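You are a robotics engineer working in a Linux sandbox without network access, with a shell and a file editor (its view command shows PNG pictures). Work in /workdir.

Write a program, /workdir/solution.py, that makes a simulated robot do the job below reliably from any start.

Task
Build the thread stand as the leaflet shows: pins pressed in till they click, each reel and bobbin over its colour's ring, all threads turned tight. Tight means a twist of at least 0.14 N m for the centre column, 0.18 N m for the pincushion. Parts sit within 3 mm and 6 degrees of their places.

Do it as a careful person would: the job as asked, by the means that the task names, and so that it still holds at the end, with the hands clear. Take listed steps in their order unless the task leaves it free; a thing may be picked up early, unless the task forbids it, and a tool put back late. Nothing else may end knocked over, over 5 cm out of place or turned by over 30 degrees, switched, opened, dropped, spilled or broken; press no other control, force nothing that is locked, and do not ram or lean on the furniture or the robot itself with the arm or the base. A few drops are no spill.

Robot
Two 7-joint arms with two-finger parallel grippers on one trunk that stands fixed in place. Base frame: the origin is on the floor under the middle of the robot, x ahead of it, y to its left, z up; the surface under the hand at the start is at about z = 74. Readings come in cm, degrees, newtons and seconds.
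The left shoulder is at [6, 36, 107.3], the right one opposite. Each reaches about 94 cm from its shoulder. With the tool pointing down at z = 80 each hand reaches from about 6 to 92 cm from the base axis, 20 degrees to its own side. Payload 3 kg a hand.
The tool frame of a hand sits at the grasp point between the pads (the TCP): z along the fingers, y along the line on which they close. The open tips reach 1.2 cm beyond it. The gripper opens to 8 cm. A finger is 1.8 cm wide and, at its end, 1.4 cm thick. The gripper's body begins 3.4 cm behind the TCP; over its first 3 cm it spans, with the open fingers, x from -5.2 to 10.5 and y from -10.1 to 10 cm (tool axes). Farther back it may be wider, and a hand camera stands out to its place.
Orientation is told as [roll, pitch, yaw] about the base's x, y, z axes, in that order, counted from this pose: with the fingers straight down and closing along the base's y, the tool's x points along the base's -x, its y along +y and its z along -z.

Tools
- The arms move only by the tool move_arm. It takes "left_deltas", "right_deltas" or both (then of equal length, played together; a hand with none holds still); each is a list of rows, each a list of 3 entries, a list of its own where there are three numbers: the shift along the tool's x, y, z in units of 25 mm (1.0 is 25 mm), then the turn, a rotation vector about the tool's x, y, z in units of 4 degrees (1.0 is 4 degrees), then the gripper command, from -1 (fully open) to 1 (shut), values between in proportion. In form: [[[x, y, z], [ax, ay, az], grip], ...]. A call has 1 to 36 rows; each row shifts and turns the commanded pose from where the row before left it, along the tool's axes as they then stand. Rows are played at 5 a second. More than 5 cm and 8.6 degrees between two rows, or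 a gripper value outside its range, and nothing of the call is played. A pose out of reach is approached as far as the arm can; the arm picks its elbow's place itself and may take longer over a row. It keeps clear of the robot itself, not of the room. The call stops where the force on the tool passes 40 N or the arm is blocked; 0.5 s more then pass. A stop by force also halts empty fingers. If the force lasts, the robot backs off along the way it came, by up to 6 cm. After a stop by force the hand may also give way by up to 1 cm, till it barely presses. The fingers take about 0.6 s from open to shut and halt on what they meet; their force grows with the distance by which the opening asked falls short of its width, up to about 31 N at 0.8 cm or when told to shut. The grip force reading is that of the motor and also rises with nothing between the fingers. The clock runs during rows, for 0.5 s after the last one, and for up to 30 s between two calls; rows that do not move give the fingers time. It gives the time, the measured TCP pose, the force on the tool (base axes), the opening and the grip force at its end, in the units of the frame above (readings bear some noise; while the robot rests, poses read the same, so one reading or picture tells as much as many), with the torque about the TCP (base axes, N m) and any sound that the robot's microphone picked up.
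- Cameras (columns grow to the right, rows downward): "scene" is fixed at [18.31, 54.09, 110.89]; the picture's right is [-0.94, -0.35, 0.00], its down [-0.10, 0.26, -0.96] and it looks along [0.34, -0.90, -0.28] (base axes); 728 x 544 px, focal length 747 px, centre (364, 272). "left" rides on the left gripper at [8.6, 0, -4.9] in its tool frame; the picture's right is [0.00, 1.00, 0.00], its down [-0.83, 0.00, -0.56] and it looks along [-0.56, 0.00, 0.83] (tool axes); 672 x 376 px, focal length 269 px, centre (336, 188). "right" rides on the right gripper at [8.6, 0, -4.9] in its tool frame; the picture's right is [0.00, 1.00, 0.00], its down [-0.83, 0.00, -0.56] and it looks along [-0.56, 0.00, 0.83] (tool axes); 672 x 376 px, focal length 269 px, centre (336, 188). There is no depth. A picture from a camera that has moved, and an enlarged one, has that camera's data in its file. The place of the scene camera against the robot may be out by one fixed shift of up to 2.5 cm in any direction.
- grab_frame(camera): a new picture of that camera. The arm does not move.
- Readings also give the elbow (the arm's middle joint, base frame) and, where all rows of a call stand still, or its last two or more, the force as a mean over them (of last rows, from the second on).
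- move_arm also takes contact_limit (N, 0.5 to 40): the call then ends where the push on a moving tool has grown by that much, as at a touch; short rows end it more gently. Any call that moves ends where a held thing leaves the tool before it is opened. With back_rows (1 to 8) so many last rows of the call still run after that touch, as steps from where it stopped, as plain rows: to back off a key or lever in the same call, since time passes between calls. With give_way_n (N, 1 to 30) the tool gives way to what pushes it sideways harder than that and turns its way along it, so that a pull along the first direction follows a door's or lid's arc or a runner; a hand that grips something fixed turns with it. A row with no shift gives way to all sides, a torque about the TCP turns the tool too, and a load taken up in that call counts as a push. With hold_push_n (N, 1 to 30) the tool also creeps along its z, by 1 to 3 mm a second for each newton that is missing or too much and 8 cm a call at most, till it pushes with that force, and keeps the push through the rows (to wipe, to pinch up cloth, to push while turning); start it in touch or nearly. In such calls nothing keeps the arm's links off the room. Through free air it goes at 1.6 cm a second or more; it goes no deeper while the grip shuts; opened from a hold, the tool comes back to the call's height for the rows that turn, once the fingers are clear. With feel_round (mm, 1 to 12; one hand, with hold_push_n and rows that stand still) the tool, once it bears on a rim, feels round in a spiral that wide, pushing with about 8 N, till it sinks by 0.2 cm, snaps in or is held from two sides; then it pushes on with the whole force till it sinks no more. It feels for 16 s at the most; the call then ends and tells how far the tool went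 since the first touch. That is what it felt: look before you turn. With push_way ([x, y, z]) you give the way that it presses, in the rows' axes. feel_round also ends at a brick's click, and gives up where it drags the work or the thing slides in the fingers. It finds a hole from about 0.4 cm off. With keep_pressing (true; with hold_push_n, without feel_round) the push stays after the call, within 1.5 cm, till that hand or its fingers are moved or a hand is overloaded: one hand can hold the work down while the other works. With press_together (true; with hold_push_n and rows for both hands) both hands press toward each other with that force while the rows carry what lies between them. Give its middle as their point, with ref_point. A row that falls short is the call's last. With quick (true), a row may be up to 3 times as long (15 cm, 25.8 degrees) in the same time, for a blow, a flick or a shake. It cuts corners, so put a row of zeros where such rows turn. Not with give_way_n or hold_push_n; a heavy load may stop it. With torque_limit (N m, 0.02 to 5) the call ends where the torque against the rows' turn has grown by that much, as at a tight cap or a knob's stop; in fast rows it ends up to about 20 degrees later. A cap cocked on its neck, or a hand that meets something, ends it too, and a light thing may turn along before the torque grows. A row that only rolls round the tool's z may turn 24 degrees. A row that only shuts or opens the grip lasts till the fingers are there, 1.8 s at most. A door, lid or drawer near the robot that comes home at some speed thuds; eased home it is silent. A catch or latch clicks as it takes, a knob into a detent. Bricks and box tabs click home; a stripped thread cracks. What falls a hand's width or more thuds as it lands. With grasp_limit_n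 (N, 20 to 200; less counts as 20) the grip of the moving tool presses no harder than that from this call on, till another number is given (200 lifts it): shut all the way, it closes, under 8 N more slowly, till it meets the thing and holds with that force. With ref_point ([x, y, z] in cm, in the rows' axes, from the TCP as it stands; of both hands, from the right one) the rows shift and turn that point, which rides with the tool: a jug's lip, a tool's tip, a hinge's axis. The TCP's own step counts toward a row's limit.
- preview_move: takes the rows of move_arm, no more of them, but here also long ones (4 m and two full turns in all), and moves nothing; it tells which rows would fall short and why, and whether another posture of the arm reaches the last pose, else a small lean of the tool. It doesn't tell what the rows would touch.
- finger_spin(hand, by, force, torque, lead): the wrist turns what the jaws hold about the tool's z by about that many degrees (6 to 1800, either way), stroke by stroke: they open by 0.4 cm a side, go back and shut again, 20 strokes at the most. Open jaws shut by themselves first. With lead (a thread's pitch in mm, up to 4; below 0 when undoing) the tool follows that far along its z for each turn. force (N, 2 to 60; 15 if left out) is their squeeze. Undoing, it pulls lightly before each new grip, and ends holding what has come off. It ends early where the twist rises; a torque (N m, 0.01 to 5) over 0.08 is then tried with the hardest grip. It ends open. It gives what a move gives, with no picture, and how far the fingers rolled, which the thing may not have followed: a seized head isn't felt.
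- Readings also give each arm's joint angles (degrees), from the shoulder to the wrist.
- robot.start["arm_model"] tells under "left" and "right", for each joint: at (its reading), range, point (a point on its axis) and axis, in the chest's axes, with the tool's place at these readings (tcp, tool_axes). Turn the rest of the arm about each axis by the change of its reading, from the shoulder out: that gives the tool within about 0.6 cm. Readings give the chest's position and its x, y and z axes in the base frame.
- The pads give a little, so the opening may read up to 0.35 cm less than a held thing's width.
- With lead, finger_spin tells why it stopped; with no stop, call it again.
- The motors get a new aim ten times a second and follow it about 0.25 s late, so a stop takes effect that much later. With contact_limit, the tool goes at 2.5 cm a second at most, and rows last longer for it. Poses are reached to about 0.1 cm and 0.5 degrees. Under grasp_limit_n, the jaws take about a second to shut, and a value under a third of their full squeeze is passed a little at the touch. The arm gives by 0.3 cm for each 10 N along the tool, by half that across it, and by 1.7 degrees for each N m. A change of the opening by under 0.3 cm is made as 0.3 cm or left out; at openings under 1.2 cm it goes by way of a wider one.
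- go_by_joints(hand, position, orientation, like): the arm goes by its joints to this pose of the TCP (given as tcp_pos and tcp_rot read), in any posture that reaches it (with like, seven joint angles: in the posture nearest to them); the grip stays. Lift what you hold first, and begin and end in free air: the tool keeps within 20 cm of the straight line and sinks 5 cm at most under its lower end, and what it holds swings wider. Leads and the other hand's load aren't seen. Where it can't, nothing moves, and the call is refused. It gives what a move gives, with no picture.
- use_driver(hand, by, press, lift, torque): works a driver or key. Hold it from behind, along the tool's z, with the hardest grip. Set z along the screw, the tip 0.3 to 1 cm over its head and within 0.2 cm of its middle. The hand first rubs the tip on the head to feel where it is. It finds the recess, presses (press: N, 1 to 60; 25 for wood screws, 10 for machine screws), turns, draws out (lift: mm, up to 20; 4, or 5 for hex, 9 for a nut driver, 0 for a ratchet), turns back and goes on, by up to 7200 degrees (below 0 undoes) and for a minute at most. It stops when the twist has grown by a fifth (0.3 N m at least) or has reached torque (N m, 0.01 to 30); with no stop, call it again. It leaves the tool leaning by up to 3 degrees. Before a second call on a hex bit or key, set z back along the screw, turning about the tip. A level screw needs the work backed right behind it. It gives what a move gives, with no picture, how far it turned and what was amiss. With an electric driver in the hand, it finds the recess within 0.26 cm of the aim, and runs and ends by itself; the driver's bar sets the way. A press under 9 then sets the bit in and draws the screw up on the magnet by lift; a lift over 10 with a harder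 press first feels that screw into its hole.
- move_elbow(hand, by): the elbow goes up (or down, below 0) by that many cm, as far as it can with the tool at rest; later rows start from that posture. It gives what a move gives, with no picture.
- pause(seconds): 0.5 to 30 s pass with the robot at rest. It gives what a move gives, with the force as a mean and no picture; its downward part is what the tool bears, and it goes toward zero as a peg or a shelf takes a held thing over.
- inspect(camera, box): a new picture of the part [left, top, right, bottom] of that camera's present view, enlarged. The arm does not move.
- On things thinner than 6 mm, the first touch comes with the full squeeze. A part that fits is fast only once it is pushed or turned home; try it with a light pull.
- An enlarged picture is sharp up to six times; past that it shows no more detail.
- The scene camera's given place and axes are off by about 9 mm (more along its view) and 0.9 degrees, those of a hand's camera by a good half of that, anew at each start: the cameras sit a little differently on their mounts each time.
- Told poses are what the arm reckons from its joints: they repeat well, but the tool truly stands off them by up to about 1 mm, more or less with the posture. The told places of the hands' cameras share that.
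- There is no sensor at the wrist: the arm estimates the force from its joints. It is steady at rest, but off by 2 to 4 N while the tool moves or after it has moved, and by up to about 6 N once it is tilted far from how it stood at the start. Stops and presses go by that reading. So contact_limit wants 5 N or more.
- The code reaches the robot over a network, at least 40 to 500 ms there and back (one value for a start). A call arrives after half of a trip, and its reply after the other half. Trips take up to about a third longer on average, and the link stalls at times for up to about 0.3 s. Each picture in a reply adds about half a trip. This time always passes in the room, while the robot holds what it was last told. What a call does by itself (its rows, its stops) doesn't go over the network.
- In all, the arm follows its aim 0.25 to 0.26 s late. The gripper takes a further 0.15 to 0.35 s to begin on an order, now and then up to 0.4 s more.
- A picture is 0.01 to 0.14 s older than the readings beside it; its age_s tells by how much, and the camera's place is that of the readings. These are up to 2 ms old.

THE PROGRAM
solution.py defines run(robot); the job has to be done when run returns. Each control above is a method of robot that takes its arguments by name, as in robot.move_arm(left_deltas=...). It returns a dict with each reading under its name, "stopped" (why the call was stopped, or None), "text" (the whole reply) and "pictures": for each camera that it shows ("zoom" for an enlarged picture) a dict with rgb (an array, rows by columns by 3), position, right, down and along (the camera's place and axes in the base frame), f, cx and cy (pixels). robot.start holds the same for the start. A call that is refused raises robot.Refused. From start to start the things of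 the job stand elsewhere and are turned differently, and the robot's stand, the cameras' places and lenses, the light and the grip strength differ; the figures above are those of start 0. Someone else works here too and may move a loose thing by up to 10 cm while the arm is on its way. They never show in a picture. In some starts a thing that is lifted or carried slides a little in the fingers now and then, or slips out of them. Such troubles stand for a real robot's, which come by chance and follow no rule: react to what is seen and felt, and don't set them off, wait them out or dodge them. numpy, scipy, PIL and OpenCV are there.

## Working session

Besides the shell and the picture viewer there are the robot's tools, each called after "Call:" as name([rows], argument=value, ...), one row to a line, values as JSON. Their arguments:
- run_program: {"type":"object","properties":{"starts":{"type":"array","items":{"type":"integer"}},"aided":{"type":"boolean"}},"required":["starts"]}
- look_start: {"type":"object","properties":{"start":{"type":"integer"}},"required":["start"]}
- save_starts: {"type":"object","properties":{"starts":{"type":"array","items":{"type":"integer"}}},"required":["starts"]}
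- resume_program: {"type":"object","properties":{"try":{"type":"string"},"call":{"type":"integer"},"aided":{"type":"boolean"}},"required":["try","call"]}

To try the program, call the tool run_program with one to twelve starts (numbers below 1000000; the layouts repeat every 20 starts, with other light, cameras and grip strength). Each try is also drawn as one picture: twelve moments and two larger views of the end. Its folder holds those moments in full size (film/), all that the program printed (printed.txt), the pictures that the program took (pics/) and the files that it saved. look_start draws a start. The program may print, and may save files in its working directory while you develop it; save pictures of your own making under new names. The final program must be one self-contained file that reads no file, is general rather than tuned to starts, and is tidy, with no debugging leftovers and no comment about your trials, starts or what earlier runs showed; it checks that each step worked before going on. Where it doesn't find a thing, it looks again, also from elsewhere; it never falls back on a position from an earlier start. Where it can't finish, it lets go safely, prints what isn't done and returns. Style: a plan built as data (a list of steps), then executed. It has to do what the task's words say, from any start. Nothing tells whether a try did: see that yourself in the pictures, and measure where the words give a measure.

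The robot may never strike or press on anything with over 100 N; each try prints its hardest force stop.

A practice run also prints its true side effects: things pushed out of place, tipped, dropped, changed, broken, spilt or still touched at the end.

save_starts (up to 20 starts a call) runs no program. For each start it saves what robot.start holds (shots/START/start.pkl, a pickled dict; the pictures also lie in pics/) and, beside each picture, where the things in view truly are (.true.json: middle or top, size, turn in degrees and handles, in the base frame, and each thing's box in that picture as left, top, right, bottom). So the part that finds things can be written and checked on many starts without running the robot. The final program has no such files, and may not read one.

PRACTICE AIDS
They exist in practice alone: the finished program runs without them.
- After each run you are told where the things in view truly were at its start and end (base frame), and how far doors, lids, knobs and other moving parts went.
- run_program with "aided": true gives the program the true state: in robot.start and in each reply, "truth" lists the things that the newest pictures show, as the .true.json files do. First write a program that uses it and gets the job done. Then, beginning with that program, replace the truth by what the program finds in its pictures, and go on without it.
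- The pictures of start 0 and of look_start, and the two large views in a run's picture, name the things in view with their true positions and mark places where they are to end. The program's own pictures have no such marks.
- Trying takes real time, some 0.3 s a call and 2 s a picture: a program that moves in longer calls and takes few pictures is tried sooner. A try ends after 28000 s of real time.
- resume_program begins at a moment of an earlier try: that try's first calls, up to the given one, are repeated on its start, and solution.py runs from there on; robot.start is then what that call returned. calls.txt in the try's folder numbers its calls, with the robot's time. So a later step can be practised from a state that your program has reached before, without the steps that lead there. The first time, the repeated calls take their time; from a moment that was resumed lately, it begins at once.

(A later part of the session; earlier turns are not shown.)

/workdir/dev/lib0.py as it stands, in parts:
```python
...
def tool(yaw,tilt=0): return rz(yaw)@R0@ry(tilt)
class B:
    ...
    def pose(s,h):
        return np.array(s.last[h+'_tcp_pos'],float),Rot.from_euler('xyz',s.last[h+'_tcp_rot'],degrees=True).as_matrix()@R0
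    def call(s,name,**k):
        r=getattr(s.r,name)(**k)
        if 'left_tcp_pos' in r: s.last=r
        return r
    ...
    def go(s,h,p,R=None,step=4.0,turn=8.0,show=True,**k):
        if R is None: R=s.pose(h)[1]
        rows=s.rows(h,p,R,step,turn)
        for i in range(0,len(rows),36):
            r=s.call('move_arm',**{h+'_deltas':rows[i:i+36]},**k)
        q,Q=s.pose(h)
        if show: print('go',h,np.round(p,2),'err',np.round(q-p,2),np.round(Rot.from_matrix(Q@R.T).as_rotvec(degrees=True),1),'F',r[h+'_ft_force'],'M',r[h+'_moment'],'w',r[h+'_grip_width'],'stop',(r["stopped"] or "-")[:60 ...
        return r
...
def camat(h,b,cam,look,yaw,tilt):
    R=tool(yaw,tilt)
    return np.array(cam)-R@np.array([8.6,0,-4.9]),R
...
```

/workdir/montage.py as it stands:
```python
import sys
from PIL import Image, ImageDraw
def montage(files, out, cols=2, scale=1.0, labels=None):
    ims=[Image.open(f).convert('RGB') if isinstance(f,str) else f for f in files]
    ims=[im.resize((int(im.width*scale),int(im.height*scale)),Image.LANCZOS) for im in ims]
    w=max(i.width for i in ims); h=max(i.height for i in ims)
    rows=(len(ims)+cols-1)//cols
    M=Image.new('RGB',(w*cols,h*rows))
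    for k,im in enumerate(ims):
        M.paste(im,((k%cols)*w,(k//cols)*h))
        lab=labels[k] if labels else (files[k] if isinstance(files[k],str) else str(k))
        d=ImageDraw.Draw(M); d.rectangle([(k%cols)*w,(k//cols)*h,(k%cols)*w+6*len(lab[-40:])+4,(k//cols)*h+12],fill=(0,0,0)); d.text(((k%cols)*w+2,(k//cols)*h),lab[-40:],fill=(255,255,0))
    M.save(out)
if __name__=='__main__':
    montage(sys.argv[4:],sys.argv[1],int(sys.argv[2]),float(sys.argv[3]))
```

Call:
resume_program(try="runs/007_start1", call=140, aided=true)

```text
start 1: the program ran to its end; ended at 478 s after 113 calls; force stops 0; side effects: none; picture: runs/008_start1/film.png
truly, at the start (base frame, cm): stand base middle [66.1, -25.9, 75.8], turned 31.0 degrees; red reel middle [82.9, 1.7, 76.1], turned -90.0 degrees; red bobbin middle [56.0, -44.9, 74.6], turned -18.0 degrees; yellow reel middle [54.8, 1.4, 76.1], turned 85.0 degrees; yellow bobbin middle [50.9, -11.5, 74.6], turned -3.0 degrees; blue reel middle [47.2, -6.0, 76.1], turned 7.0 degrees; blue bobbin middle [59.7, -10.9, 74.6], turned 132.0 degrees; green reel middle [69.2, 0.9, 76.1], turned -146.0 degrees; green bobbin middle [50.0, -34.7, 74.6], turned -175.0 degrees; thimble middle [59.4, -54.4, 75.1], turned 23.0 degrees; button dish middle [65.5, -44.5, 74.9], turned 90.0 degrees; reel pin middle [64.5, 3.5, 78.4], turned 90.0 degrees; reel pin middle [64.5, -1.5, 78.4], turned 90.0 degrees; reel pin middle [64.5, -6.5, 78.4], turned 90.0 degrees; reel pin middle [64.5, -11.5, 78.4], turned 90.0 degrees; centre column middle [47.7, -47.3, 75.6], turned 57.0 degrees
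truly, at the end (base frame, cm): stand base middle [66.1, -25.9, 75.8], turned 30.0 degrees; red reel middle [82.9, 1.7, 76.1], turned -90.0 degrees; red bobbin middle [56.0, -44.9, 74.6], turned -18.0 degrees; yellow reel middle [73.3, -25.7, 78.6], turned 25.0 degrees; yellow bobbin middle [50.9, -11.5, 74.6], turned -3.0 degrees; blue reel middle [47.2, -6.0, 76.1], turned 7.0 degrees; blue bobbin middle [73.3, -25.8, 81.3], turned 72.0 degrees; green reel middle [69.2, 0.9, 76.1], turned -146.0 degrees; green bobbin middle [50.0, -34.7, 74.6], turned -175.0 degrees; thimble middle [59.3, -54.3, 75.1], turned 24.0 degrees; button dish middle [66.2, -25.9, 85.6], turned 89.0 degrees; reel pin middle [73.3, -25.8, 79.0], turned 92.0 degrees; reel pin middle [69.6, -19.6, 79.3], turned 139.0 degrees; reel pin middle [60.7, -28.8, 77.4], turned -169.0 degrees; reel pin middle [61.4, -26.8, 76.7], turned 72.0 degrees; centre column middle [66.1, -25.9, 81.3], turned 176.0 degrees
ill t 404.8 [51.99, -5.98, 95.99] [-0.3, 69.8, -65.2] F [-2.2, -2.1, -0.5] M [0.11, 0.32, -0.27] w 1.98 44.5 stop - []
still t 409.7 [73.31, -25.87, 89.07] [0.0, -0.3, -60.4] F [-1.8, -0.2, -0.2] M [-0.07, -0.05, 0.07] w 1.98 43.9 stop - []
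go right [ 73.28 -25.8   81.55] err [ 0.02 -0.04  0.46] [0.3 0.2 0.1] F [0.2, -0.2, 0.6] M [-0.1, 0.09, 0.02] w 1.98 stop stopped in row 19 (right hand): the force on the tool change []
grip right 3.5 -> 3.49 0.1 F [0.2, -0.2, 0.6] - []
[('blue bobbin', [73.3, -25.8, 81.3], 0, [80.7, 81.9])]
grip right 4 -> 3.98 0.0 F [-1.5, -0.8, -1.1] - []
go right [ 59.4 -54.4  76.4] err [-0.05  0.08  0.01] [-0.1  0.1 -0.1] F [-1.6, -0.5, 1.0] M [-0.12, 0.04, 0.01] w 3.98 stop - []
grip right 0 -> 1.54 43.5 F [-1.6, -0.5, 0.9] - []
go right [52. -6. 96.] err [ 0.01 -0.01 -0.01] [-0.2 -0.4  0.2] F [-0.7, -0.6, -1.0] M [-0.03, 0.01, -0.02] w 1.54 stop - []
still t 432.7 [52.0, -6.03, 96.0] [-0.1, -0.4, 0.2] F [-0.5, -0.4, -1.2] M [-0.05, 0.02, -0.04] w 1.54 44.2 stop - []
go right [52. -6. 96.] err [-0.02 -0.03  0.02] [0.2 0.3 0.1] F [-2.5, -1.0, 0.0] M [0.01, 0.09, -0.26] w 1.54 stop - []
still t 437.1 [52.0, -6.06, 96.02] [-0.3, 70.2, -65.2] F [-2.5, -0.9, 0.1] M [-0.01, 0.05, -0.19] w 1.54 43.5 stop - []
go right [ 59.4 -54.4  96. ] err [-0.14 -0.01  0.12] [-0.1 -0.3 -0.2] F [-1.9, 0.9, -0.7] M [-0.19, -0.04, 0.05] w 1.54 stop - []
go right [ 59.4 -54.4  76.4] err [-0.1   0.02  0.  ] [-0.2  0.2 -0.2] F [-1.2, -0.6, 1.5] M [-0.15, 0.07, -0.15] w 1.54 stop - []
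grip right 4 -> 4.03 0.1 F [-0.7, -0.5, -0.1] - []
real 74.79605340957642
grip right 2.5 -> 2.53 0.1 F [-1.3, -0.8, -0.2] - []
go right [ 65.5 -49.1  75.9] err [ 0.02  0.04 -0.02] [0.1 0.  0.2] F [-0.8, -1.4, -0.1] M [0.12, 0.0, 0.15] w 2.53 stop - []
grip right 0 -> 0.38 43.9 F [-0.5, -1.5, 0.0] - []
go right [ 52.  -10.6  96. ] err [ 0.23  0.02 -0.05] [ 0.1 -0.  -0.2] F [-1.0, -1.3, 0.2] M [0.07, -0.05, -0.08] w 0.38 stop - []
still t 468.9 [66.1, -30.45, 93.91] [0.2, 0.1, 0.3] F [-1.1, -0.5, -1.0] M [-0.14, -0.01, 0.03] w 0.38 43.6 stop - []
go right [ 66.1 -30.5  86.4] err [0.   0.03 0.14] [ 0.2  0.1 -0.2] F [-1.3, -0.1, 1.1] M [-0.07, -0.14, 0.19] w 0.38 stop stopped in row 19 (right hand): the force on the tool change []
grip right 2.5 -> 2.48 0.0 F [-0.9, -0.2, 0.4] - []
[('button dish', [66.2, -25.9, 85.6], 0, [84.7, 86.5])]
go right [ 60 -50 100] err [-0.02  0.03  0.06] [ 0.3 -0.1 -0.1] F [-0.1, 1.7, -1.1] M [-0.38, 0.08, -0.03] w 2.48 stop - []
real 94.02076482772827
```

```bash
cd /workdir; cut -c1-220 runs/008_start1/printed.txt | grep -v '^grip.*-> [2-5].[0-9]* 0\.\|^still' | sed 's/stopped in row \([0-9]*\) (right hand): the force on the tool change/touch \1/';  python3 montage.py pics/m2.png 4 0.68 $(ls runs/008_start1/pics/*.png | grep -v scene | tail -16)
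```

```text
0 [0.   0.   0.01] [0.   0.   0.01] [-0.1, 0.3, -0.2]
0 [0.   0.   0.01] [0.   0.   0.01] [-0.1, 0.3, -0.2]
(0.05, 0, 0) [0.1  0.04 0.01] [0.1  0.03 0.  ] [-0.1, 0.3, -0.2]
(0.05, 0, 0) [0.1  0.03 0.  ] [0.11 0.03 0.  ] [-0.1, 0.3, -0.2]
(-0.05, 0, 0) [0.1  0.03 0.  ] [0.1  0.03 0.  ] [-0.1, 0.3, -0.2]
(-0.05, 0, 0) [ 0.   -0.02  0.  ] [ 0.01 -0.02  0.02] [-0.1, 0.3, -0.2]
(0, 0.05, 0) [0.07 0.13 0.01] [0.07 0.12 0.  ] [-0.1, 0.3, -0.2]
(0, -0.1, 0) [ 0.01 -0.04  0.01] [ 0.01 -0.03  0.01] [-0.1, 0.3, -0.2]
(0, 0.05, 0) [ 0.01 -0.03  0.01] [ 0.01 -0.03  0.01] [-0.1, 0.3, -0.2]
(0, 0, -0.3) [-0.03  0.08 -0.23] [-0.03  0.07 -0.23] [-0.1, 0.3, -0.2]
(0, 0, -0.3) [-0.02  0.07 -0.53] [-0.02  0.07 -0.52] [-0.1, 0.3, -0.2]
(0, 0, -0.3) [-0.02  0.06 -0.83] [-0.02  0.06 -0.82] [-0.1, 0.3, -0.2]
(0, 0, 0.9) [-0.05  0.03 -0.02] [-0.04  0.04  0.01] [-0.1, 0.3, -0.2]
0 [-0.04  0.04  0.01] [-0.04  0.03  0.01] [-0.1, 0.3, -0.2]
0 [-0.04  0.03  0.01] [-0.04  0.04  0.01] [-0.1, 0.3, -0.2]
real 11.789734363555908
go right [54.8  1.4 77.8] err [ 0.05 -0.05  0.02] [-0.  -0.1 -0.3] F [-1.1, 0.4, 0.4] M [-0.18, -0.07, -0.01] w 4.96 stop - []
grip right 0 -> 3.1 43.6 F [-1.0, 0.4, 0.4] - []
go right [52. -6. 96.] err [-0.01  0.04  0.13] [ 0.  -0.1  0.1] F [0.1, 1.5, -0.2] M [-0.27, 0.11, -0.04] w 3.1 stop - []
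go right [52. -6. 96.] err [ 0.1   0.   -0.05] [-0.2  0.  -0. ] F [-2.6, -1.7, -0.3] M [-0.08, 0.23, -0.21] w 3.1 stop - []
go right [ 73.28 -25.8   79.75] err [ 0.03 -0.01  0.57] [-0.   0.2  0.2] F [-0.9, -0.5, 0.4] M [-0.14, -0.12, 0.1] w 3.1 stop touch 19 []
[('yellow reel', [73.3, -25.7, 78.6], 0, [76.5, 80.7])]
go right [ 59.7 -10.9  75.4] err [ 0.03 -0.05 -0.08] [0. 0. 0.] F [-1.0, 0.0, 0.8] M [-0.18, 0.01, -0.05] w 4.0 stop - []
grip right 0 -> 1.98 44.8 F [-1.0, 0.1, 0.7] - []
go right [52. -6. 96.] err [ 0.07 -0.02 -0.09] [0. 0. 0.] F [0.5, -0.5, 0.5] M [-0.07, 0.15, 0.03] w 1.98 stop - []
go right [52. -6. 96.] err [ 0.    0.02 -0.02] [-0.2  0.1  0.1] F [-2.2, -2.2, -0.4] M [0.03, 0.28, -0.29] w 1.98 stop - []
go right [ 73.28 -25.8   81.55] err [ 0.02 -0.04  0.46] [0.3 0.2 0.1] F [0.2, -0.2, 0.6] M [-0.1, 0.09, 0.02] w 1.98 stop touch 19 []
[('blue bobbin', [73.3, -25.8, 81.3], 0, [80.7, 81.9])]
go right [ 59.4 -54.4  76.4] err [-0.05  0.08  0.01] [-0.1  0.1 -0.1] F [-1.6, -0.5, 1.0] M [-0.12, 0.04, 0.01] w 3.98 stop - []
grip right 0 -> 1.54 43.5 F [-1.6, -0.5, 0.9] - []
go right [52. -6. 96.] err [ 0.01 -0.01 -0.01] [-0.2 -0.4  0.2] F [-0.7, -0.6, -1.0] M [-0.03, 0.01, -0.02] w 1.54 stop - []
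go right [52. -6. 96.] err [-0.02 -0.03  0.02] [0.2 0.3 0.1] F [-2.5, -1.0, 0.0] M [0.01, 0.09, -0.26] w 1.54 stop - []
go right [ 59.4 -54.4  96. ] err [-0.14 -0.01  0.12] [-0.1 -0.3 -0.2] F [-1.9, 0.9, -0.7] M [-0.19, -0.04, 0.05] w 1.54 stop - []
go right [ 59.4 -54.4  76.4] err [-0.1   0.02  0.  ] [-0.2  0.2 -0.2] F [-1.2, -0.6, 1.5] M [-0.15, 0.07, -0.15] w 1.54 stop - []
real 74.79605340957642
go right [ 65.5 -49.1  75.9] err [ 0.02  0.04 -0.02] [0.1 0.  0.2] F [-0.8, -1.4, -0.1] M [0.12, 0.0, 0.15] w 2.53 stop - []
grip right 0 -> 0.38 43.9 F [-0.5, -1.5, 0.0] - []
go right [ 52.  -10.6  96. ] err [ 0.23  0.02 -0.05] [ 0.1 -0.  -0.2] F [-1.0, -1.3, 0.2] M [0.07, -0.05, -0.08] w 0.38 stop - []
go right [ 66.1 -30.5  86.4] err [0.   0.03 0.14] [ 0.2  0.1 -0.2] F [-1.3, -0.1, 1.1] M [-0.07, -0.14, 0.19] w 0.38 stop touch 19 []
[('button dish', [66.2, -25.9, 85.6], 0, [84.7, 86.5])]
go right [ 60 -50 100] err [-0.02  0.03  0.06] [ 0.3 -0.1 -0.1] F [-0.1, 1.7, -1.1] M [-0.38, 0.08, -0.03] w 2.48 stop - []
real 94.02076482772827
```

View /workdir/pics/m2.png

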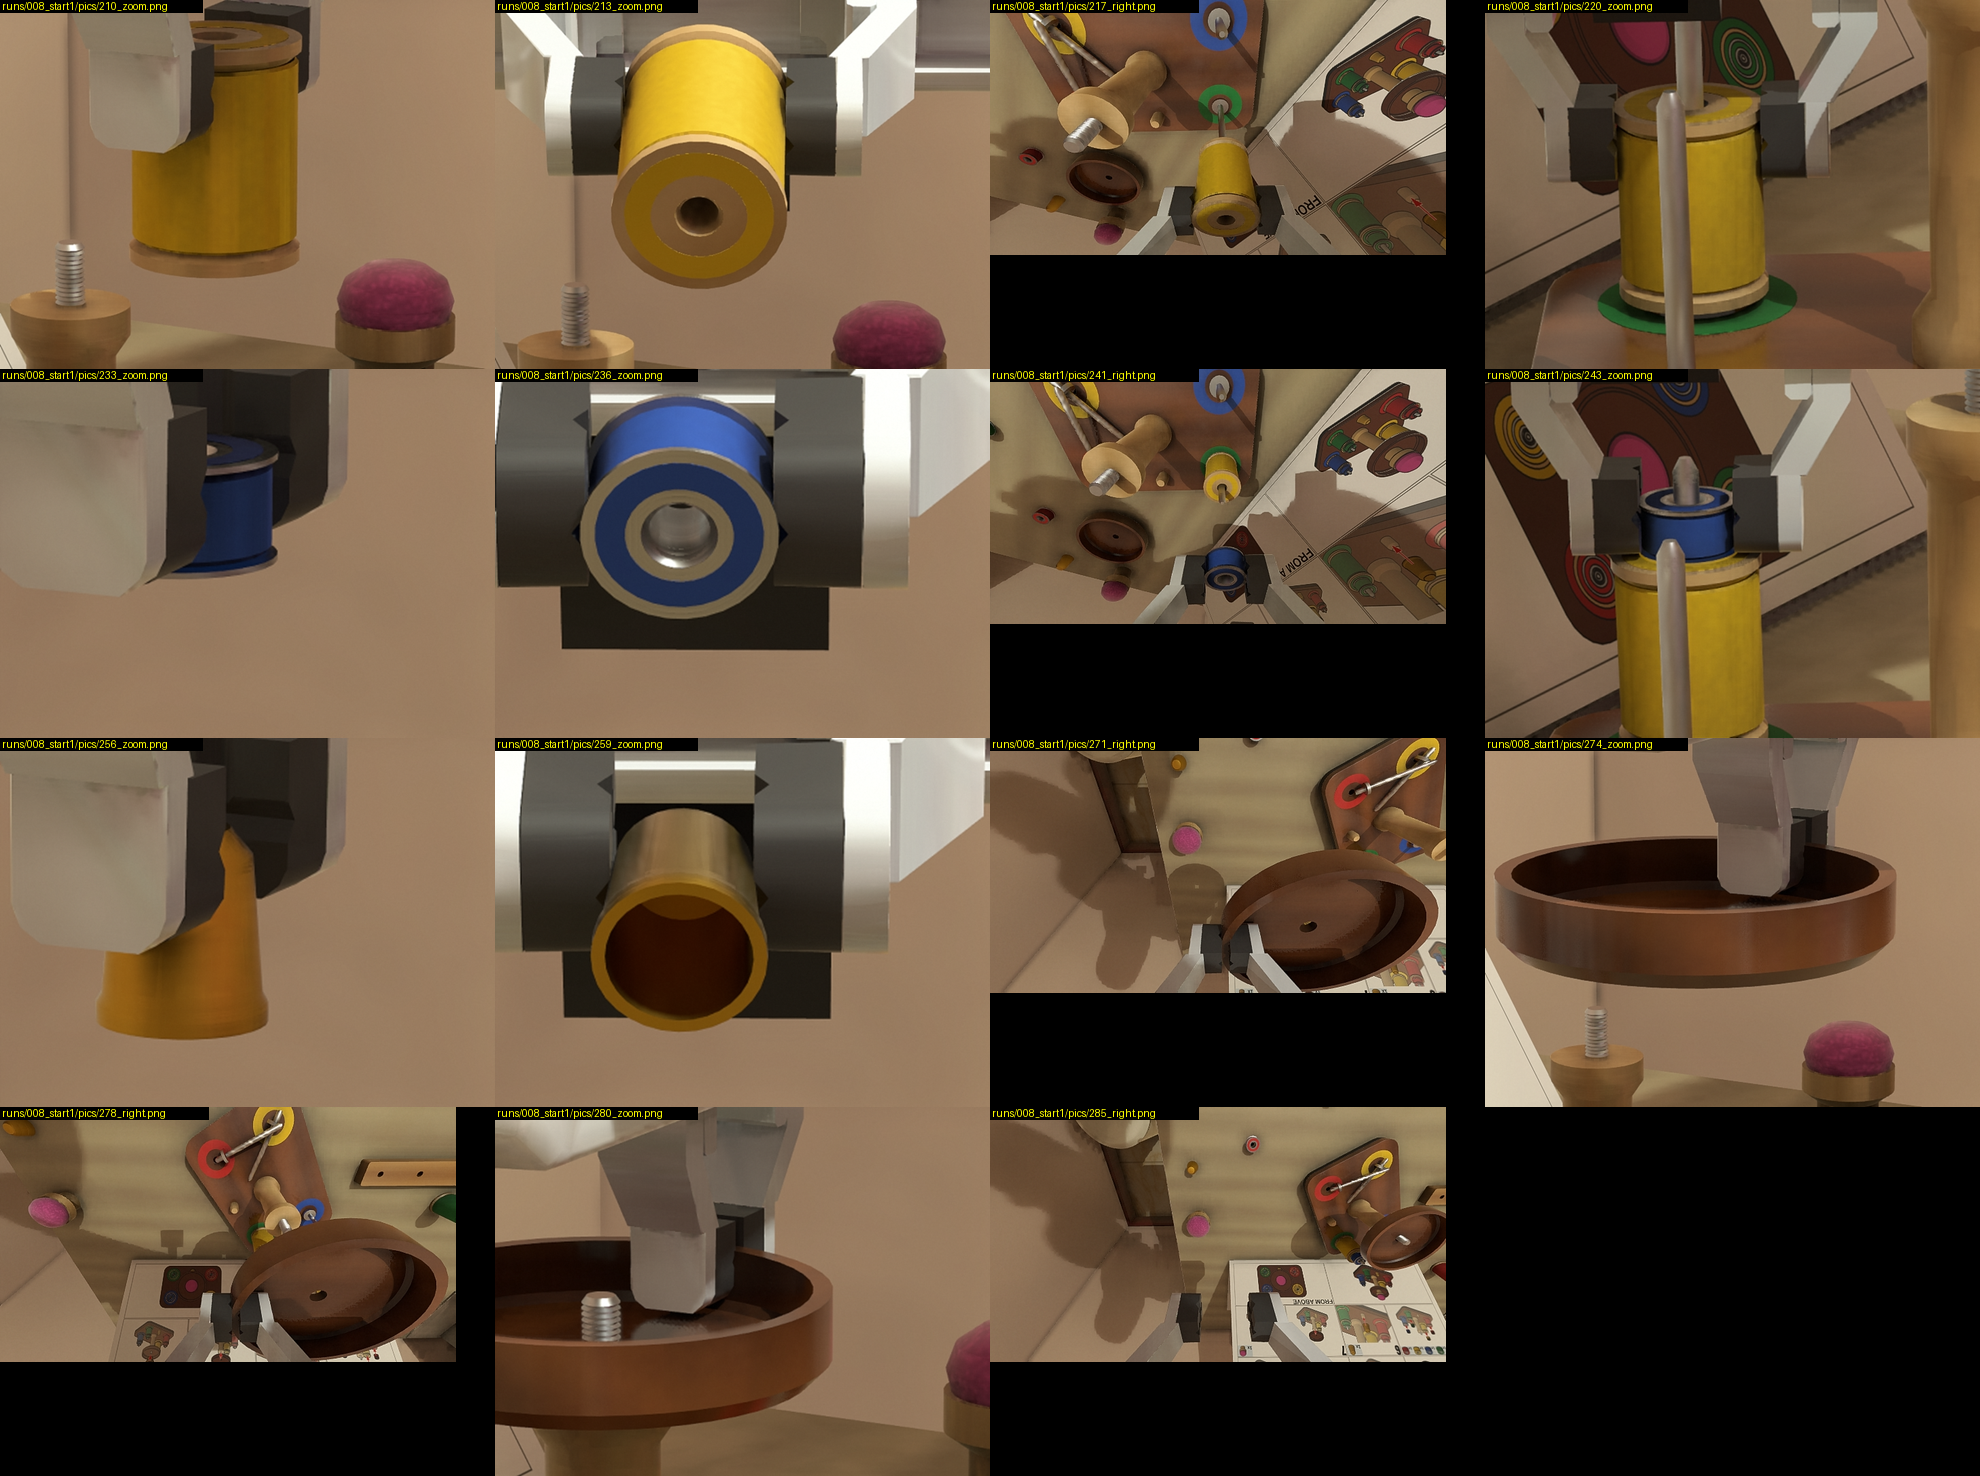

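```bash
cd /workdir; cat > solution.py <<'EOF'
import sys; sys.path.insert(0,'/workdir/dev')
from lib0 import *
import io, contextlib
def run(robot):
    b=B(robot); h='right'; th={}; shots=[]
    def note(r):
        for t in r.get('truth',[]): th[(t['name'],tuple(t['centre']))]=t
    def shot(tag,cam,yaw,tilt,zoom=None):
        p,R=camat(h,b,cam,None,yaw,tilt)
        rows=b.rows(h,p,R)+[[[0,0,0],[0,0,0],-1]]*3
        b.call('move_arm',right_deltas=rows)
        if zoom is None: r=b.call('grab_frame',camera=h); f=r['pictures'][h]
        else: r=b.call('inspect',camera=h,box=zoom); f=r['pictures']['zoom']
        note(r); shots.append((tag,f,b.pose(h)))
    note(robot.start)
    b.go('left',[36,48,108],tool(0),show=False)
    shot('far',(38,-38,112),0,10); shot('far',(38,-5,112),0,10)
    pins=[t['centre'] for t in th.values() if t['name']=='reel pin']; rx_,ry_,_=np.mean(pins,0)
    for x,z,tilt,ys in [(-13,101,30,(5,-18,-41)),(-3,102,15,(-41,-18,5))]:
        for y in ys: shot('near',(rx_+x,ry_+y,z),0,tilt)
    Bc=np.array([t['centre'] for t in th.values() if t['name']=='stand base'][0]); Bc[2]=76.2
    for yaw,tilt in [(-70,10),(0,0),(80,10)]:
        R=tool(yaw,tilt); al=R@np.array([-.5625,0,.8268])
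        shot('cal',Bc-al*24,yaw,tilt,[146,68,526,281])
    pickle.dump(dict(truth=list(th.values()),shots=shots,start={k:v for k,v in robot.start.items()}),open('data.pkl','wb'))
EOF
```

```text
(no output)
```

Call:
run_program(starts=[20,21,22,23,24,25,26,27,28,29], aided=true)

```text
start 20: the program ran to its end; ended at 38 s after 23 calls; force stops 0; side effects: none; picture: runs/009_start20/film.png
truly, at the start (base frame, cm): stand base middle [46.0, -26.5, 75.8], turned -90.0 degrees; red reel middle [36.3, -7.9, 76.1], turned 138.0 degrees; red bobbin middle [42.3, -3.5, 74.6], turned 121.0 degrees; yellow reel middle [53.7, -13.3, 76.1], turned 90.0 degrees; yellow bobbin middle [42.2, -11.5, 74.6], turned 82.0 degrees; blue reel middle [60.7, 9.6, 76.1], turned 173.0 degrees; blue bobbin middle [33.8, -33.5, 74.6], turned 58.0 degrees; green reel middle [35.8, 0.4, 76.1], turned -91.0 degrees; green bobbin middle [44.7, -39.9, 74.6], turned 132.0 degrees; thimble middle [43.3, -57.0, 75.1], turned 34.0 degrees; button dish middle [48.6, -48.4, 74.9], turned 3.0 degrees; reel pin middle [49.5, 3.5, 78.4], turned 90.0 degrees; reel pin middle [49.5, -1.5, 78.4], turned 90.0 degrees; reel pin middle [49.5, -6.5, 78.4], turned 90.0 degrees; reel pin middle [49.5, -11.5, 78.4], turned 90.0 degrees; centre column middle [36.0, -40.5, 75.6], turned -46.0 degrees
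truly, at the end (base frame, cm): stand base middle [46.0, -26.5, 75.8], turned -90.0 degrees; red reel middle [36.3, -7.9, 76.1], turned 138.0 degrees; red bobbin middle [42.3, -3.5, 74.6], turned 121.0 degrees; yellow reel middle [53.7, -13.3, 76.1], turned 90.0 degrees; yellow bobbin middle [42.2, -11.5, 74.6], turned 82.0 degrees; blue reel middle [60.7, 9.6, 76.1], turned 173.0 degrees; blue bobbin middle [33.8, -33.5, 74.6], turned 58.0 degrees; green reel middle [35.8, 0.4, 76.1], turned -91.0 degrees; green bobbin middle [44.7, -39.9, 74.6], turned 132.0 degrees; thimble middle [43.3, -57.0, 75.1], turned 34.0 degrees; button dish middle [48.6, -48.4, 74.9], turned 3.0 degrees; reel pin middle [49.5, 3.5, 78.4], turned 90.0 degrees; reel pin middle [49.5, -1.5, 78.4], turned 90.0 degrees; reel pin middle [49.5, -6.5, 78.4], turned 90.0 degrees; reel pin middle [49.5, -11.5, 78.4], turned 90.0 degrees; centre column middle [36.0, -40.5, 75.6], turned -46.0 degrees

start 21: the program ran to its end; ended at 35 s after 23 calls; force stops 0; side effects: none; picture: runs/009_start21/film.png
truly, at the start (base frame, cm): stand base middle [66.1, -25.9, 75.8], turned 31.0 degrees; red reel middle [82.9, 1.7, 76.1], turned -90.0 degrees; red bobbin middle [56.0, -44.9, 74.6], turned -18.0 degrees; yellow reel middle [54.8, 1.4, 76.1], turned 85.0 degrees; yellow bobbin middle [50.9, -11.5, 74.6], turned -3.0 degrees; blue reel middle [47.2, -6.0, 76.1], turned 7.0 degrees; blue bobbin middle [59.7, -10.9, 74.6], turned 132.0 degrees; green reel middle [69.2, 0.9, 76.1], turned -146.0 degrees; green bobbin middle [50.0, -34.7, 74.6], turned -175.0 degrees; thimble middle [59.4, -54.4, 75.1], turned 23.0 degrees; button dish middle [65.5, -44.5, 74.9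], turned 90.0 degrees; reel pin middle [64.5, 3.5, 78.4], turned 90.0 degrees; reel pin middle [64.5, -1.5, 78.4], turned 90.0 degrees; reel pin middle [64.5, -6.5, 78.4], turned 90.0 degrees; reel pin middle [64.5, -11.5, 78.4], turned 90.0 degrees; centre column middle [47.7, -47.3, 75.6], turned 57.0 degrees
truly, at the end (base frame, cm): stand base middle [66.1, -25.9, 75.8], turned 31.0 degrees; red reel middle [82.9, 1.7, 76.1], turned -90.0 degrees; red bobbin middle [56.0, -44.9, 74.6], turned -18.0 degrees; yellow reel middle [54.8, 1.4, 76.1], turned 85.0 degrees; yellow bobbin middle [50.9, -11.5, 74.6], turned -3.0 degrees; blue reel middle [47.2, -6.0, 76.1], turned 7.0 degrees; blue bobbin middle [59.7, -10.9, 74.6], turned 132.0 degrees; green reel middle [69.2, 0.9, 76.1], turned -146.0 degrees; green bobbin middle [50.0, -34.7, 74.6], turned -175.0 degrees; thimble middle [59.4, -54.4, 75.1], turned 23.0 degrees; button dish middle [65.5, -44.5, 74.9], turned 90.0 degrees; reel pin middle [64.5, 3.5, 78.4], turned 90.0 degrees; reel pin middle [64.5, -1.5, 78.4], turned 90.0 degrees; reel pin middle [64.5, -6.5, 78.4], turned 90.0 degrees; reel pin middle [64.5, -11.5, 78.4], turned 90.0 degrees; centre column middle [47.7, -47.3, 75.6], turned 57.0 degrees

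start 22: the program ran to its end; ended at 34 s after 23 calls; force stops 0; side effects: none; picture: runs/009_start22/film.png
truly, at the start (base frame, cm): stand base middle [44.3, -20.1, 75.8], turned -84.0 degrees; red reel middle [58.9, 2.9, 76.1], turned -19.0 degrees; red bobbin middle [57.1, -26.3, 74.6], turned 80.0 degrees; yellow reel middle [33.0, -8.7, 76.1], turned -17.0 degrees; yellow bobbin middle [60.9, 10.7, 74.6], turned -75.0 degrees; blue reel middle [44.3, 9.5, 76.1], turned -57.0 degrees; blue bobbin middle [31.3, -13.9, 74.6], turned 12.0 degrees; green reel middle [44.0, -5.6, 76.1], turned 77.0 degrees; green bobbin middle [44.3, -0.1, 74.6], turned -6.0 degrees; thimble middle [62.9, -18.3, 75.1], turned -23.0 degrees; button dish middle [57.8, -43.4, 74.9], turned -105.0 degrees; reel pin middle [49.5, 8.5, 78.4], turned 90.0 degrees; reel pin middle [49.5, 3.5, 78.4], turned 90.0 degrees; reel pin middle [49.5, -1.5, 78.4], turned 90.0 degrees; reel pin middle [49.5, -6.5, 78.4], turned 90.0 degrees; centre column middle [43.2, -45.8, 75.6], turned -11.0 degrees
truly, at the end (base frame, cm): stand base middle [44.3, -20.1, 75.8], turned -84.0 degrees; red reel middle [58.9, 2.9, 76.1], turned -19.0 degrees; red bobbin middle [57.1, -26.3, 74.6], turned 80.0 degrees; yellow reel middle [33.0, -8.7, 76.1], turned -17.0 degrees; yellow bobbin middle [60.9, 10.7, 74.6], turned -75.0 degrees; blue reel middle [44.3, 9.5, 76.1], turned -57.0 degrees; blue bobbin middle [31.3, -13.9, 74.6], turned 12.0 degrees; green reel middle [44.0, -5.6, 76.1], turned 77.0 degrees; green bobbin middle [44.3, -0.1, 74.6], turned -6.0 degrees; thimble middle [62.9, -18.3, 75.1], turned -23.0 degrees; button dish middle [57.8, -43.4, 74.9],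 turned -105.0 degrees; reel pin middle [49.5, 8.5, 78.4], turned 90.0 degrees; reel pin middle [49.5, 3.5, 78.4], turned 90.0 degrees; reel pin middle [49.5, -1.5, 78.4], turned 90.0 degrees; reel pin middle [49.5, -6.5, 78.4], turned 90.0 degrees; centre column middle [43.2, -45.8, 75.6], turned -11.0 degrees

start 23: the program ran to its end; ended at 34 s after 23 calls; force stops 0; side effects: none; picture: runs/009_start23/film.png
truly, at the start (base frame, cm): stand base middle [66.2, -29.0, 75.8], turned 160.0 degrees; red reel middle [54.2, 0.4, 76.1], turned 13.0 degrees; red bobbin middle [50.0, -16.1, 74.6], turned -89.0 degrees; yellow reel middle [70.8, 6.2, 76.1], turned -172.0 degrees; yellow bobbin middle [58.2, -6.3, 74.6], turned -121.0 degrees; blue reel middle [48.4, -1.0, 76.1], turned 29.0 degrees; blue bobbin middle [57.9, -14.8, 74.6], turned 146.0 degrees; green reel middle [44.9, -22.5, 76.1], turned 7.0 degrees; green bobbin middle [51.0, -30.9, 74.6], turned 27.0 degrees; thimble middle [70.8, -45.2, 75.1], turned -140.0 degrees; button dish middle [59.2, -46.6, 74.9], turned -180.0 degrees; reel pin middle [64.5, -1.5, 78.4], turned 90.0 degrees; reel pin middle [64.5, -6.5, 78.4], turned 90.0 degrees; reel pin middle [64.5, -11.5, 78.4], turned 90.0 degrees; reel pin middle [64.5, -16.5, 78.4], turned 90.0 degrees; centre column middle [55.2, -59.2, 75.6], turned 11.0 degrees
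truly, at the end (base frame, cm): stand base middle [66.2, -29.0, 75.8], turned 160.0 degrees; red reel middle [54.2, 0.4, 76.1], turned 13.0 degrees; red bobbin middle [50.0, -16.1, 74.6], turned -89.0 degrees; yellow reel middle [70.8, 6.2, 76.1], turned -172.0 degrees; yellow bobbin middle [58.2, -6.3, 74.6], turned -121.0 degrees; blue reel middle [48.4, -1.0, 76.1], turned 29.0 degrees; blue bobbin middle [57.9, -14.8, 74.6], turned 146.0 degrees; green reel middle [44.9, -22.5, 76.1], turned 7.0 degrees; green bobbin middle [51.0, -30.9, 74.6], turned 27.0 degrees; thimble middle [70.8, -45.2, 75.1], turned -140.0 degrees; button dish middle [59.2, -46.6, 74.9], turned -180.0 degrees; reel pin middle [64.5, -1.5, 78.4], turned 90.0 degrees; reel pin middle [64.5, -6.5, 78.4], turned 90.0 degrees; reel pin middle [64.5, -11.5, 78.4], turned 90.0 degrees; reel pin middle [64.5, -16.5, 78.4], turned 90.0 degrees; centre column middle [55.2, -59.2, 75.6], turned 11.0 degrees

start 24: the program ran to its end; ended at 36 s after 23 calls; force stops 0; side effects: none; picture: runs/009_start24/film.png
truly, at the start (base frame, cm): stand base middle [62.0, -21.8, 75.8], turned -91.0 degrees; red reel middle [76.9, -17.7, 76.1], turned 176.0 degrees; red bobbin middle [60.1, -47.1, 74.6], turned -33.0 degrees; yellow reel middle [51.6, 3.8, 76.1], turned -59.0 degrees; yellow bobbin middle [44.7, -21.0, 74.6], turned -29.0 degrees; blue reel middle [51.0, -12.5, 76.1], turned -58.0 degrees; blue bobbin middle [51.0, -41.7, 74.6], turned 120.0 degrees; green reel middle [75.0, -12.1, 76.1], turned 118.0 degrees; green bobbin middle [49.3, -20.5, 74.6], turned 56.0 degrees; thimble middle [51.2, -33.0, 75.1], turned -64.0 degrees; button dish middle [71.6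, -44.7, 74.9], turned 91.0 degrees; reel pin middle [64.5, 8.5, 78.4], turned 90.0 degrees; reel pin middle [64.5, 3.5, 78.4], turned 90.0 degrees; reel pin middle [64.5, -1.5, 78.4], turned 90.0 degrees; reel pin middle [64.5, -6.5, 78.4], turned 90.0 degrees; centre column middle [51.6, -6.6, 75.6], turned -6.0 degrees
truly, at the end (base frame, cm): stand base middle [62.0, -21.8, 75.8], turned -91.0 degrees; red reel middle [76.9, -17.7, 76.1], turned 176.0 degrees; yellow reel middle [51.6, 3.8, 76.1], turned -59.0 degrees; yellow bobbin middle [44.7, -21.0, 74.6], turned -29.0 degrees; blue reel middle [51.0, -12.5, 76.1], turned -58.0 degrees; green reel middle [75.0, -12.1, 76.1], turned 118.0 degrees; green bobbin middle [49.3, -20.5, 74.6], turned 56.0 degrees; thimble middle [51.2, -33.0, 75.1], turned -64.0 degrees; button dish middle [71.6, -44.7, 74.9], turned 91.0 degrees; reel pin middle [64.5, 8.5, 78.4], turned 90.0 degrees; reel pin middle [64.5, 3.5, 78.4], turned 90.0 degrees; reel pin middle [64.5, -1.5, 78.4], turned 90.0 degrees; reel pin middle [64.5, -6.5, 78.4], turned 90.0 degrees; centre column middle [51.6, -6.6, 75.6], turned -6.0 degrees; pincushion middle [58.7, -36.2, 76.5], turned 7.0 degrees; leaflet middle [93.9, -21.5, 87.3], turned -99.0 degrees

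start 25: the program ran to its end; ended at 34 s after 23 calls; force stops 0; side effects: none; picture: runs/009_start25/film.png
truly, at the start (base frame, cm): stand base middle [57.0, -24.9, 75.8], turned 92.0 degrees; red reel middle [53.6, -0.5, 76.1], turned -111.0 degrees; red bobbin middle [41.0, -52.0, 74.6], turned -169.0 degrees; yellow reel middle [47.1, -6.5, 76.1], turned 76.0 degrees; yellow bobbin middle [42.2, 1.9, 74.6], turned -111.0 degrees; blue reel middle [64.8, -5.4, 76.1], turned -85.0 degrees; blue bobbin middle [68.3, -19.5, 74.6], turned -101.0 degrees; green reel middle [53.7, -7.7, 76.1], turned 152.0 degrees; green bobbin middle [40.4, -27.4, 74.6], turned 60.0 degrees; thimble middle [42.7, -42.1, 75.1], turned -85.0 degrees; button dish middle [51.7, -44.3, 74.9], turned 80.0 degrees; reel pin middle [59.5, 3.5, 78.4], turned 90.0 degrees; reel pin middle [59.5, -1.5, 78.4], turned 90.0 degrees; reel pin middle [59.5, -6.5, 78.4], turned 90.0 degrees; reel pin middle [59.5, -11.5, 78.4], turned 90.0 degrees; centre column middle [42.2, -20.2, 75.6], turned 173.0 degrees
truly, at the end (base frame, cm): stand base middle [57.0, -24.9, 75.8], turned 92.0 degrees; red reel middle [53.6, -0.5, 76.1], turned -111.0 degrees; red bobbin middle [41.0, -52.0, 74.6], turned -169.0 degrees; yellow reel middle [47.1, -6.5, 76.1], turned 76.0 degrees; yellow bobbin middle [42.2, 1.9, 74.6], turned -111.0 degrees; blue reel middle [64.8, -5.4, 76.1], turned -85.0 degrees; blue bobbin middle [68.3, -19.5, 74.6], turned -101.0 degrees; green reel middle [53.7, -7.7, 76.1], turned 152.0 degrees; green bobbin middle [40.4, -27.4, 74.6], turned 60.0 degrees; thimble middle [42.7, -42.1, 75.1], turned -85.0 degrees; button dish middle [51.7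, -44.3, 74.9], turned 80.0 degrees; reel pin middle [59.5, 3.5, 78.4], turned 90.0 degrees; reel pin middle [59.5, -1.5, 78.4], turned 90.0 degrees; reel pin middle [59.5, -6.5, 78.4], turned 90.0 degrees; reel pin middle [59.5, -11.5, 78.4], turned 90.0 degrees; centre column middle [42.2, -20.2, 75.6], turned 173.0 degrees

start 26: the program ran to its end; ended at 40 s after 23 calls; force stops 0; side effects: none; picture: runs/009_start26/film.png
truly, at the start (base frame, cm): stand base middle [60.9, -22.6, 75.8], turned -95.0 degrees; red reel middle [51.7, 11.1, 76.1], turned -138.0 degrees; red bobbin middle [51.1, 3.7, 74.6], turned 14.0 degrees; yellow reel middle [58.1, 14.3, 76.1], turned 144.0 degrees; yellow bobbin middle [81.9, 6.0, 74.6], turned 119.0 degrees; blue reel middle [55.4, -4.0, 76.1], turned -113.0 degrees; blue bobbin middle [53.6, -46.6, 74.6], turned -172.0 degrees; green reel middle [76.9, -23.7, 76.1], turned 145.0 degrees; green bobbin middle [49.2, -29.4, 74.6], turned -103.0 degrees; thimble middle [49.8, -19.1, 75.1], turned 139.0 degrees; button dish middle [65.8, -44.5, 74.9], turned -18.0 degrees; reel pin middle [64.5, 8.5, 78.4], turned 90.0 degrees; reel pin middle [64.5, 3.5, 78.4], turned 90.0 degrees; reel pin middle [64.5, -1.5, 78.4], turned 90.0 degrees; reel pin middle [64.5, -6.5, 78.4], turned 90.0 degrees; centre column middle [46.1, -38.0, 75.6], turned -173.0 degrees
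truly, at the end (base frame, cm): stand base middle [60.9, -22.6, 75.8], turned -95.0 degrees; red reel middle [51.7, 11.1, 76.1], turned -138.0 degrees; red bobbin middle [51.1, 3.7, 74.6], turned 14.0 degrees; yellow reel middle [58.1, 14.3, 76.1], turned 144.0 degrees; yellow bobbin middle [81.9, 6.0, 74.6], turned 119.0 degrees; blue reel middle [55.4, -4.0, 76.1], turned -113.0 degrees; blue bobbin middle [53.6, -46.6, 74.6], turned -172.0 degrees; green reel middle [76.9, -23.7, 76.1], turned 145.0 degrees; green bobbin middle [49.2, -29.4, 74.6], turned -103.0 degrees; thimble middle [49.8, -19.1, 75.1], turned 139.0 degrees; button dish middle [65.8, -44.5, 74.9], turned -18.0 degrees; reel pin middle [64.5, 8.5, 78.4], turned 90.0 degrees; reel pin middle [64.5, 3.5, 78.4], turned 90.0 degrees; reel pin middle [64.5, -1.5, 78.4], turned 90.0 degrees; reel pin middle [64.5, -6.5, 78.4], turned 90.0 degrees; centre column middle [46.1, -38.0, 75.6], turned -173.0 degrees

start 27: the program ran to its end; ended at 32 s after 23 calls; force stops 0; side effects: none; picture: runs/009_start27/film.png
truly, at the start (base frame, cm): stand base middle [66.4, -19.6, 75.8], turned 83.0 degrees; red reel middle [42.8, -9.8, 76.1], turned -110.0 degrees; red bobbin middle [41.9, -31.7, 74.6], turned -9.0 degrees; yellow reel middle [71.6, -3.6, 76.1], turned -70.0 degrees; yellow bobbin middle [50.4, -18.8, 74.6], turned 57.0 degrees; blue reel middle [78.8, 8.2, 76.1], turned -82.0 degrees; blue bobbin middle [50.8, -9.2, 74.6], turned 138.0 degrees; green reel middle [51.8, 1.3, 76.1], turned 6.0 degrees; green bobbin middle [43.7, -17.9, 74.6], turned -130.0 degrees; thimble middle [42.0, -36.3, 75.1], turned 164.0 degrees; button dish middle [54.7, -40.4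, 74.9], turned 80.0 degrees; reel pin middle [59.5, 8.5, 78.4], turned 90.0 degrees; reel pin middle [59.5, 3.5, 78.4], turned 90.0 degrees; reel pin middle [59.5, -1.5, 78.4], turned 90.0 degrees; reel pin middle [59.5, -6.5, 78.4], turned 90.0 degrees; centre column middle [46.5, -26.4, 75.6], turned 2.0 degrees
truly, at the end (base frame, cm): stand base middle [66.4, -19.6, 75.8], turned 83.0 degrees; red reel middle [42.8, -9.8, 76.1], turned -110.0 degrees; red bobbin middle [41.9, -31.7, 74.6], turned -9.0 degrees; yellow reel middle [71.6, -3.6, 76.1], turned -70.0 degrees; yellow bobbin middle [50.4, -18.8, 74.6], turned 57.0 degrees; blue reel middle [78.8, 8.2, 76.1], turned -82.0 degrees; blue bobbin middle [50.8, -9.2, 74.6], turned 138.0 degrees; green reel middle [51.8, 1.3, 76.1], turned 6.0 degrees; green bobbin middle [43.7, -17.9, 74.6], turned -130.0 degrees; thimble middle [42.0, -36.3, 75.1], turned 164.0 degrees; button dish middle [54.7, -40.4, 74.9], turned 80.0 degrees; reel pin middle [59.5, 8.5, 78.4], turned 90.0 degrees; reel pin middle [59.5, 3.5, 78.4], turned 90.0 degrees; reel pin middle [59.5, -1.5, 78.4], turned 90.0 degrees; reel pin middle [59.5, -6.5, 78.4], turned 90.0 degrees; centre column middle [46.5, -26.4, 75.6], turned 2.0 degrees

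start 28: the program ran to its end; ended at 36 s after 23 calls; force stops 0; side effects: none; picture: runs/009_start28/film.png
truly, at the start (base frame, cm): stand base middle [65.2, -24.8, 75.8], turned -90.0 degrees; red reel middle [72.3, 2.6, 76.1], turned 5.0 degrees; red bobbin middle [59.4, -46.6, 74.6], turned -86.0 degrees; yellow reel middle [53.4, -26.9, 76.1], turned -112.0 degrees; yellow bobbin middle [52.9, -20.5, 74.6], turned -111.0 degrees; blue reel middle [50.3, 9.7, 76.1], turned -122.0 degrees; blue bobbin middle [45.9, -24.2, 74.6], turned 77.0 degrees; green reel middle [60.0, -3.5, 76.1], turned 15.0 degrees; green bobbin middle [46.2, -14.4, 74.6], turned 35.0 degrees; thimble middle [50.8, -55.1, 75.1], turned 147.0 degrees; button dish middle [72.0, -42.5, 74.9], turned 177.0 degrees; reel pin middle [64.5, 3.5, 78.4], turned 90.0 degrees; reel pin middle [64.5, -1.5, 78.4], turned 90.0 degrees; reel pin middle [64.5, -6.5, 78.4], turned 90.0 degrees; reel pin middle [64.5, -11.5, 78.4], turned 90.0 degrees; centre column middle [53.6, -45.9, 75.6], turned 94.0 degrees
truly, at the end (base frame, cm): stand base middle [65.2, -24.8, 75.8], turned -90.0 degrees; red reel middle [72.3, 2.6, 76.1], turned 5.0 degrees; red bobbin middle [59.4, -46.6, 74.6], turned -86.0 degrees; yellow reel middle [53.4, -26.9, 76.1], turned -112.0 degrees; yellow bobbin middle [52.9, -20.5, 74.6], turned -111.0 degrees; blue reel middle [50.3, 9.7, 76.1], turned -122.0 degrees; blue bobbin middle [45.9, -24.2, 74.6], turned 77.0 degrees; green reel middle [60.0, -3.5, 76.1], turned 15.0 degrees; green bobbin middle [46.2, -14.4, 74.6], turned 35.0 degrees; button dish middle [72.0, -42.5, 74.9], turned 177.0 degrees; reel pin middle [64.5, 3.5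, 78.4], turned 90.0 degrees; reel pin middle [64.5, -1.5, 78.4], turned 90.0 degrees; reel pin middle [64.5, -6.5, 78.4], turned 90.0 degrees; reel pin middle [64.5, -11.5, 78.4], turned 90.0 degrees; centre column middle [53.6, -45.9, 75.6], turned 94.0 degrees; leaflet middle [93.9, -28.0, 87.3], turned -90.0 degrees

start 29: the program ran to its end; ended at 35 s after 23 calls; force stops 0; side effects: none; picture: runs/009_start29/film.png
truly, at the start (base frame, cm): stand base middle [50.3, -20.3, 75.8], turned -90.0 degrees; red reel middle [38.1, 3.4, 76.1], turned -6.0 degrees; red bobbin middle [38.3, -3.0, 74.6], turned 80.0 degrees; yellow reel middle [48.9, 8.4, 76.1], turned -106.0 degrees; yellow bobbin middle [62.3, -28.5, 74.6], turned 159.0 degrees; blue reel middle [46.7, -3.0, 76.1], turned 157.0 degrees; blue bobbin middle [38.3, -12.4, 74.6], turned 119.0 degrees; green reel middle [61.2, 4.0, 76.1], turned 99.0 degrees; green bobbin middle [44.0, -44.9, 74.6], turned -77.0 degrees; thimble middle [46.9, -35.3, 75.1], turned 140.0 degrees; button dish middle [57.2, -39.4, 74.9], turned -21.0 degrees; reel pin middle [54.5, 8.5, 78.4], turned 90.0 degrees; reel pin middle [54.5, 3.5, 78.4], turned 90.0 degrees; reel pin middle [54.5, -1.5, 78.4], turned 90.0 degrees; reel pin middle [54.5, -6.5, 78.4], turned 90.0 degrees; centre column middle [63.9, -16.0, 75.6], turned -101.0 degrees
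truly, at the end (base frame, cm): stand base middle [50.3, -20.3, 75.8], turned -90.0 degrees; red reel middle [38.1, 3.4, 76.1], turned -6.0 degrees; red bobbin middle [38.3, -3.0, 74.6], turned 80.0 degrees; yellow reel middle [48.9, 8.4, 76.1], turned -106.0 degrees; yellow bobbin middle [62.3, -28.5, 74.6], turned 159.0 degrees; blue reel middle [46.7, -3.0, 76.1], turned 157.0 degrees; blue bobbin middle [38.3, -12.4, 74.6], turned 119.0 degrees; green reel middle [61.2, 4.0, 76.1], turned 99.0 degrees; green bobbin middle [44.0, -44.9, 74.6], turned -77.0 degrees; thimble middle [46.9, -35.3, 75.1], turned 140.0 degrees; button dish middle [57.2, -39.4, 74.9], turned -21.0 degrees; reel pin middle [54.5, 8.5, 78.4], turned 90.0 degrees; reel pin middle [54.5, 3.5, 78.4], turned 90.0 degrees; reel pin middle [54.5, -1.5, 78.4], turned 90.0 degrees; reel pin middle [54.5, -6.5, 78.4], turned 90.0 degrees; centre column middle [63.9, -16.0, 75.6], turned -101.0 degrees
```

```bash
cd /workdir; ls runs/009_start28; python3 montage.py pics/m2.png 3 0.95 $(ls runs/009_start28/pics/*.png | tail -11)
```

```text
calls.txt
data.pkl
film
film.png
pics
printed.txt
solution.py
```

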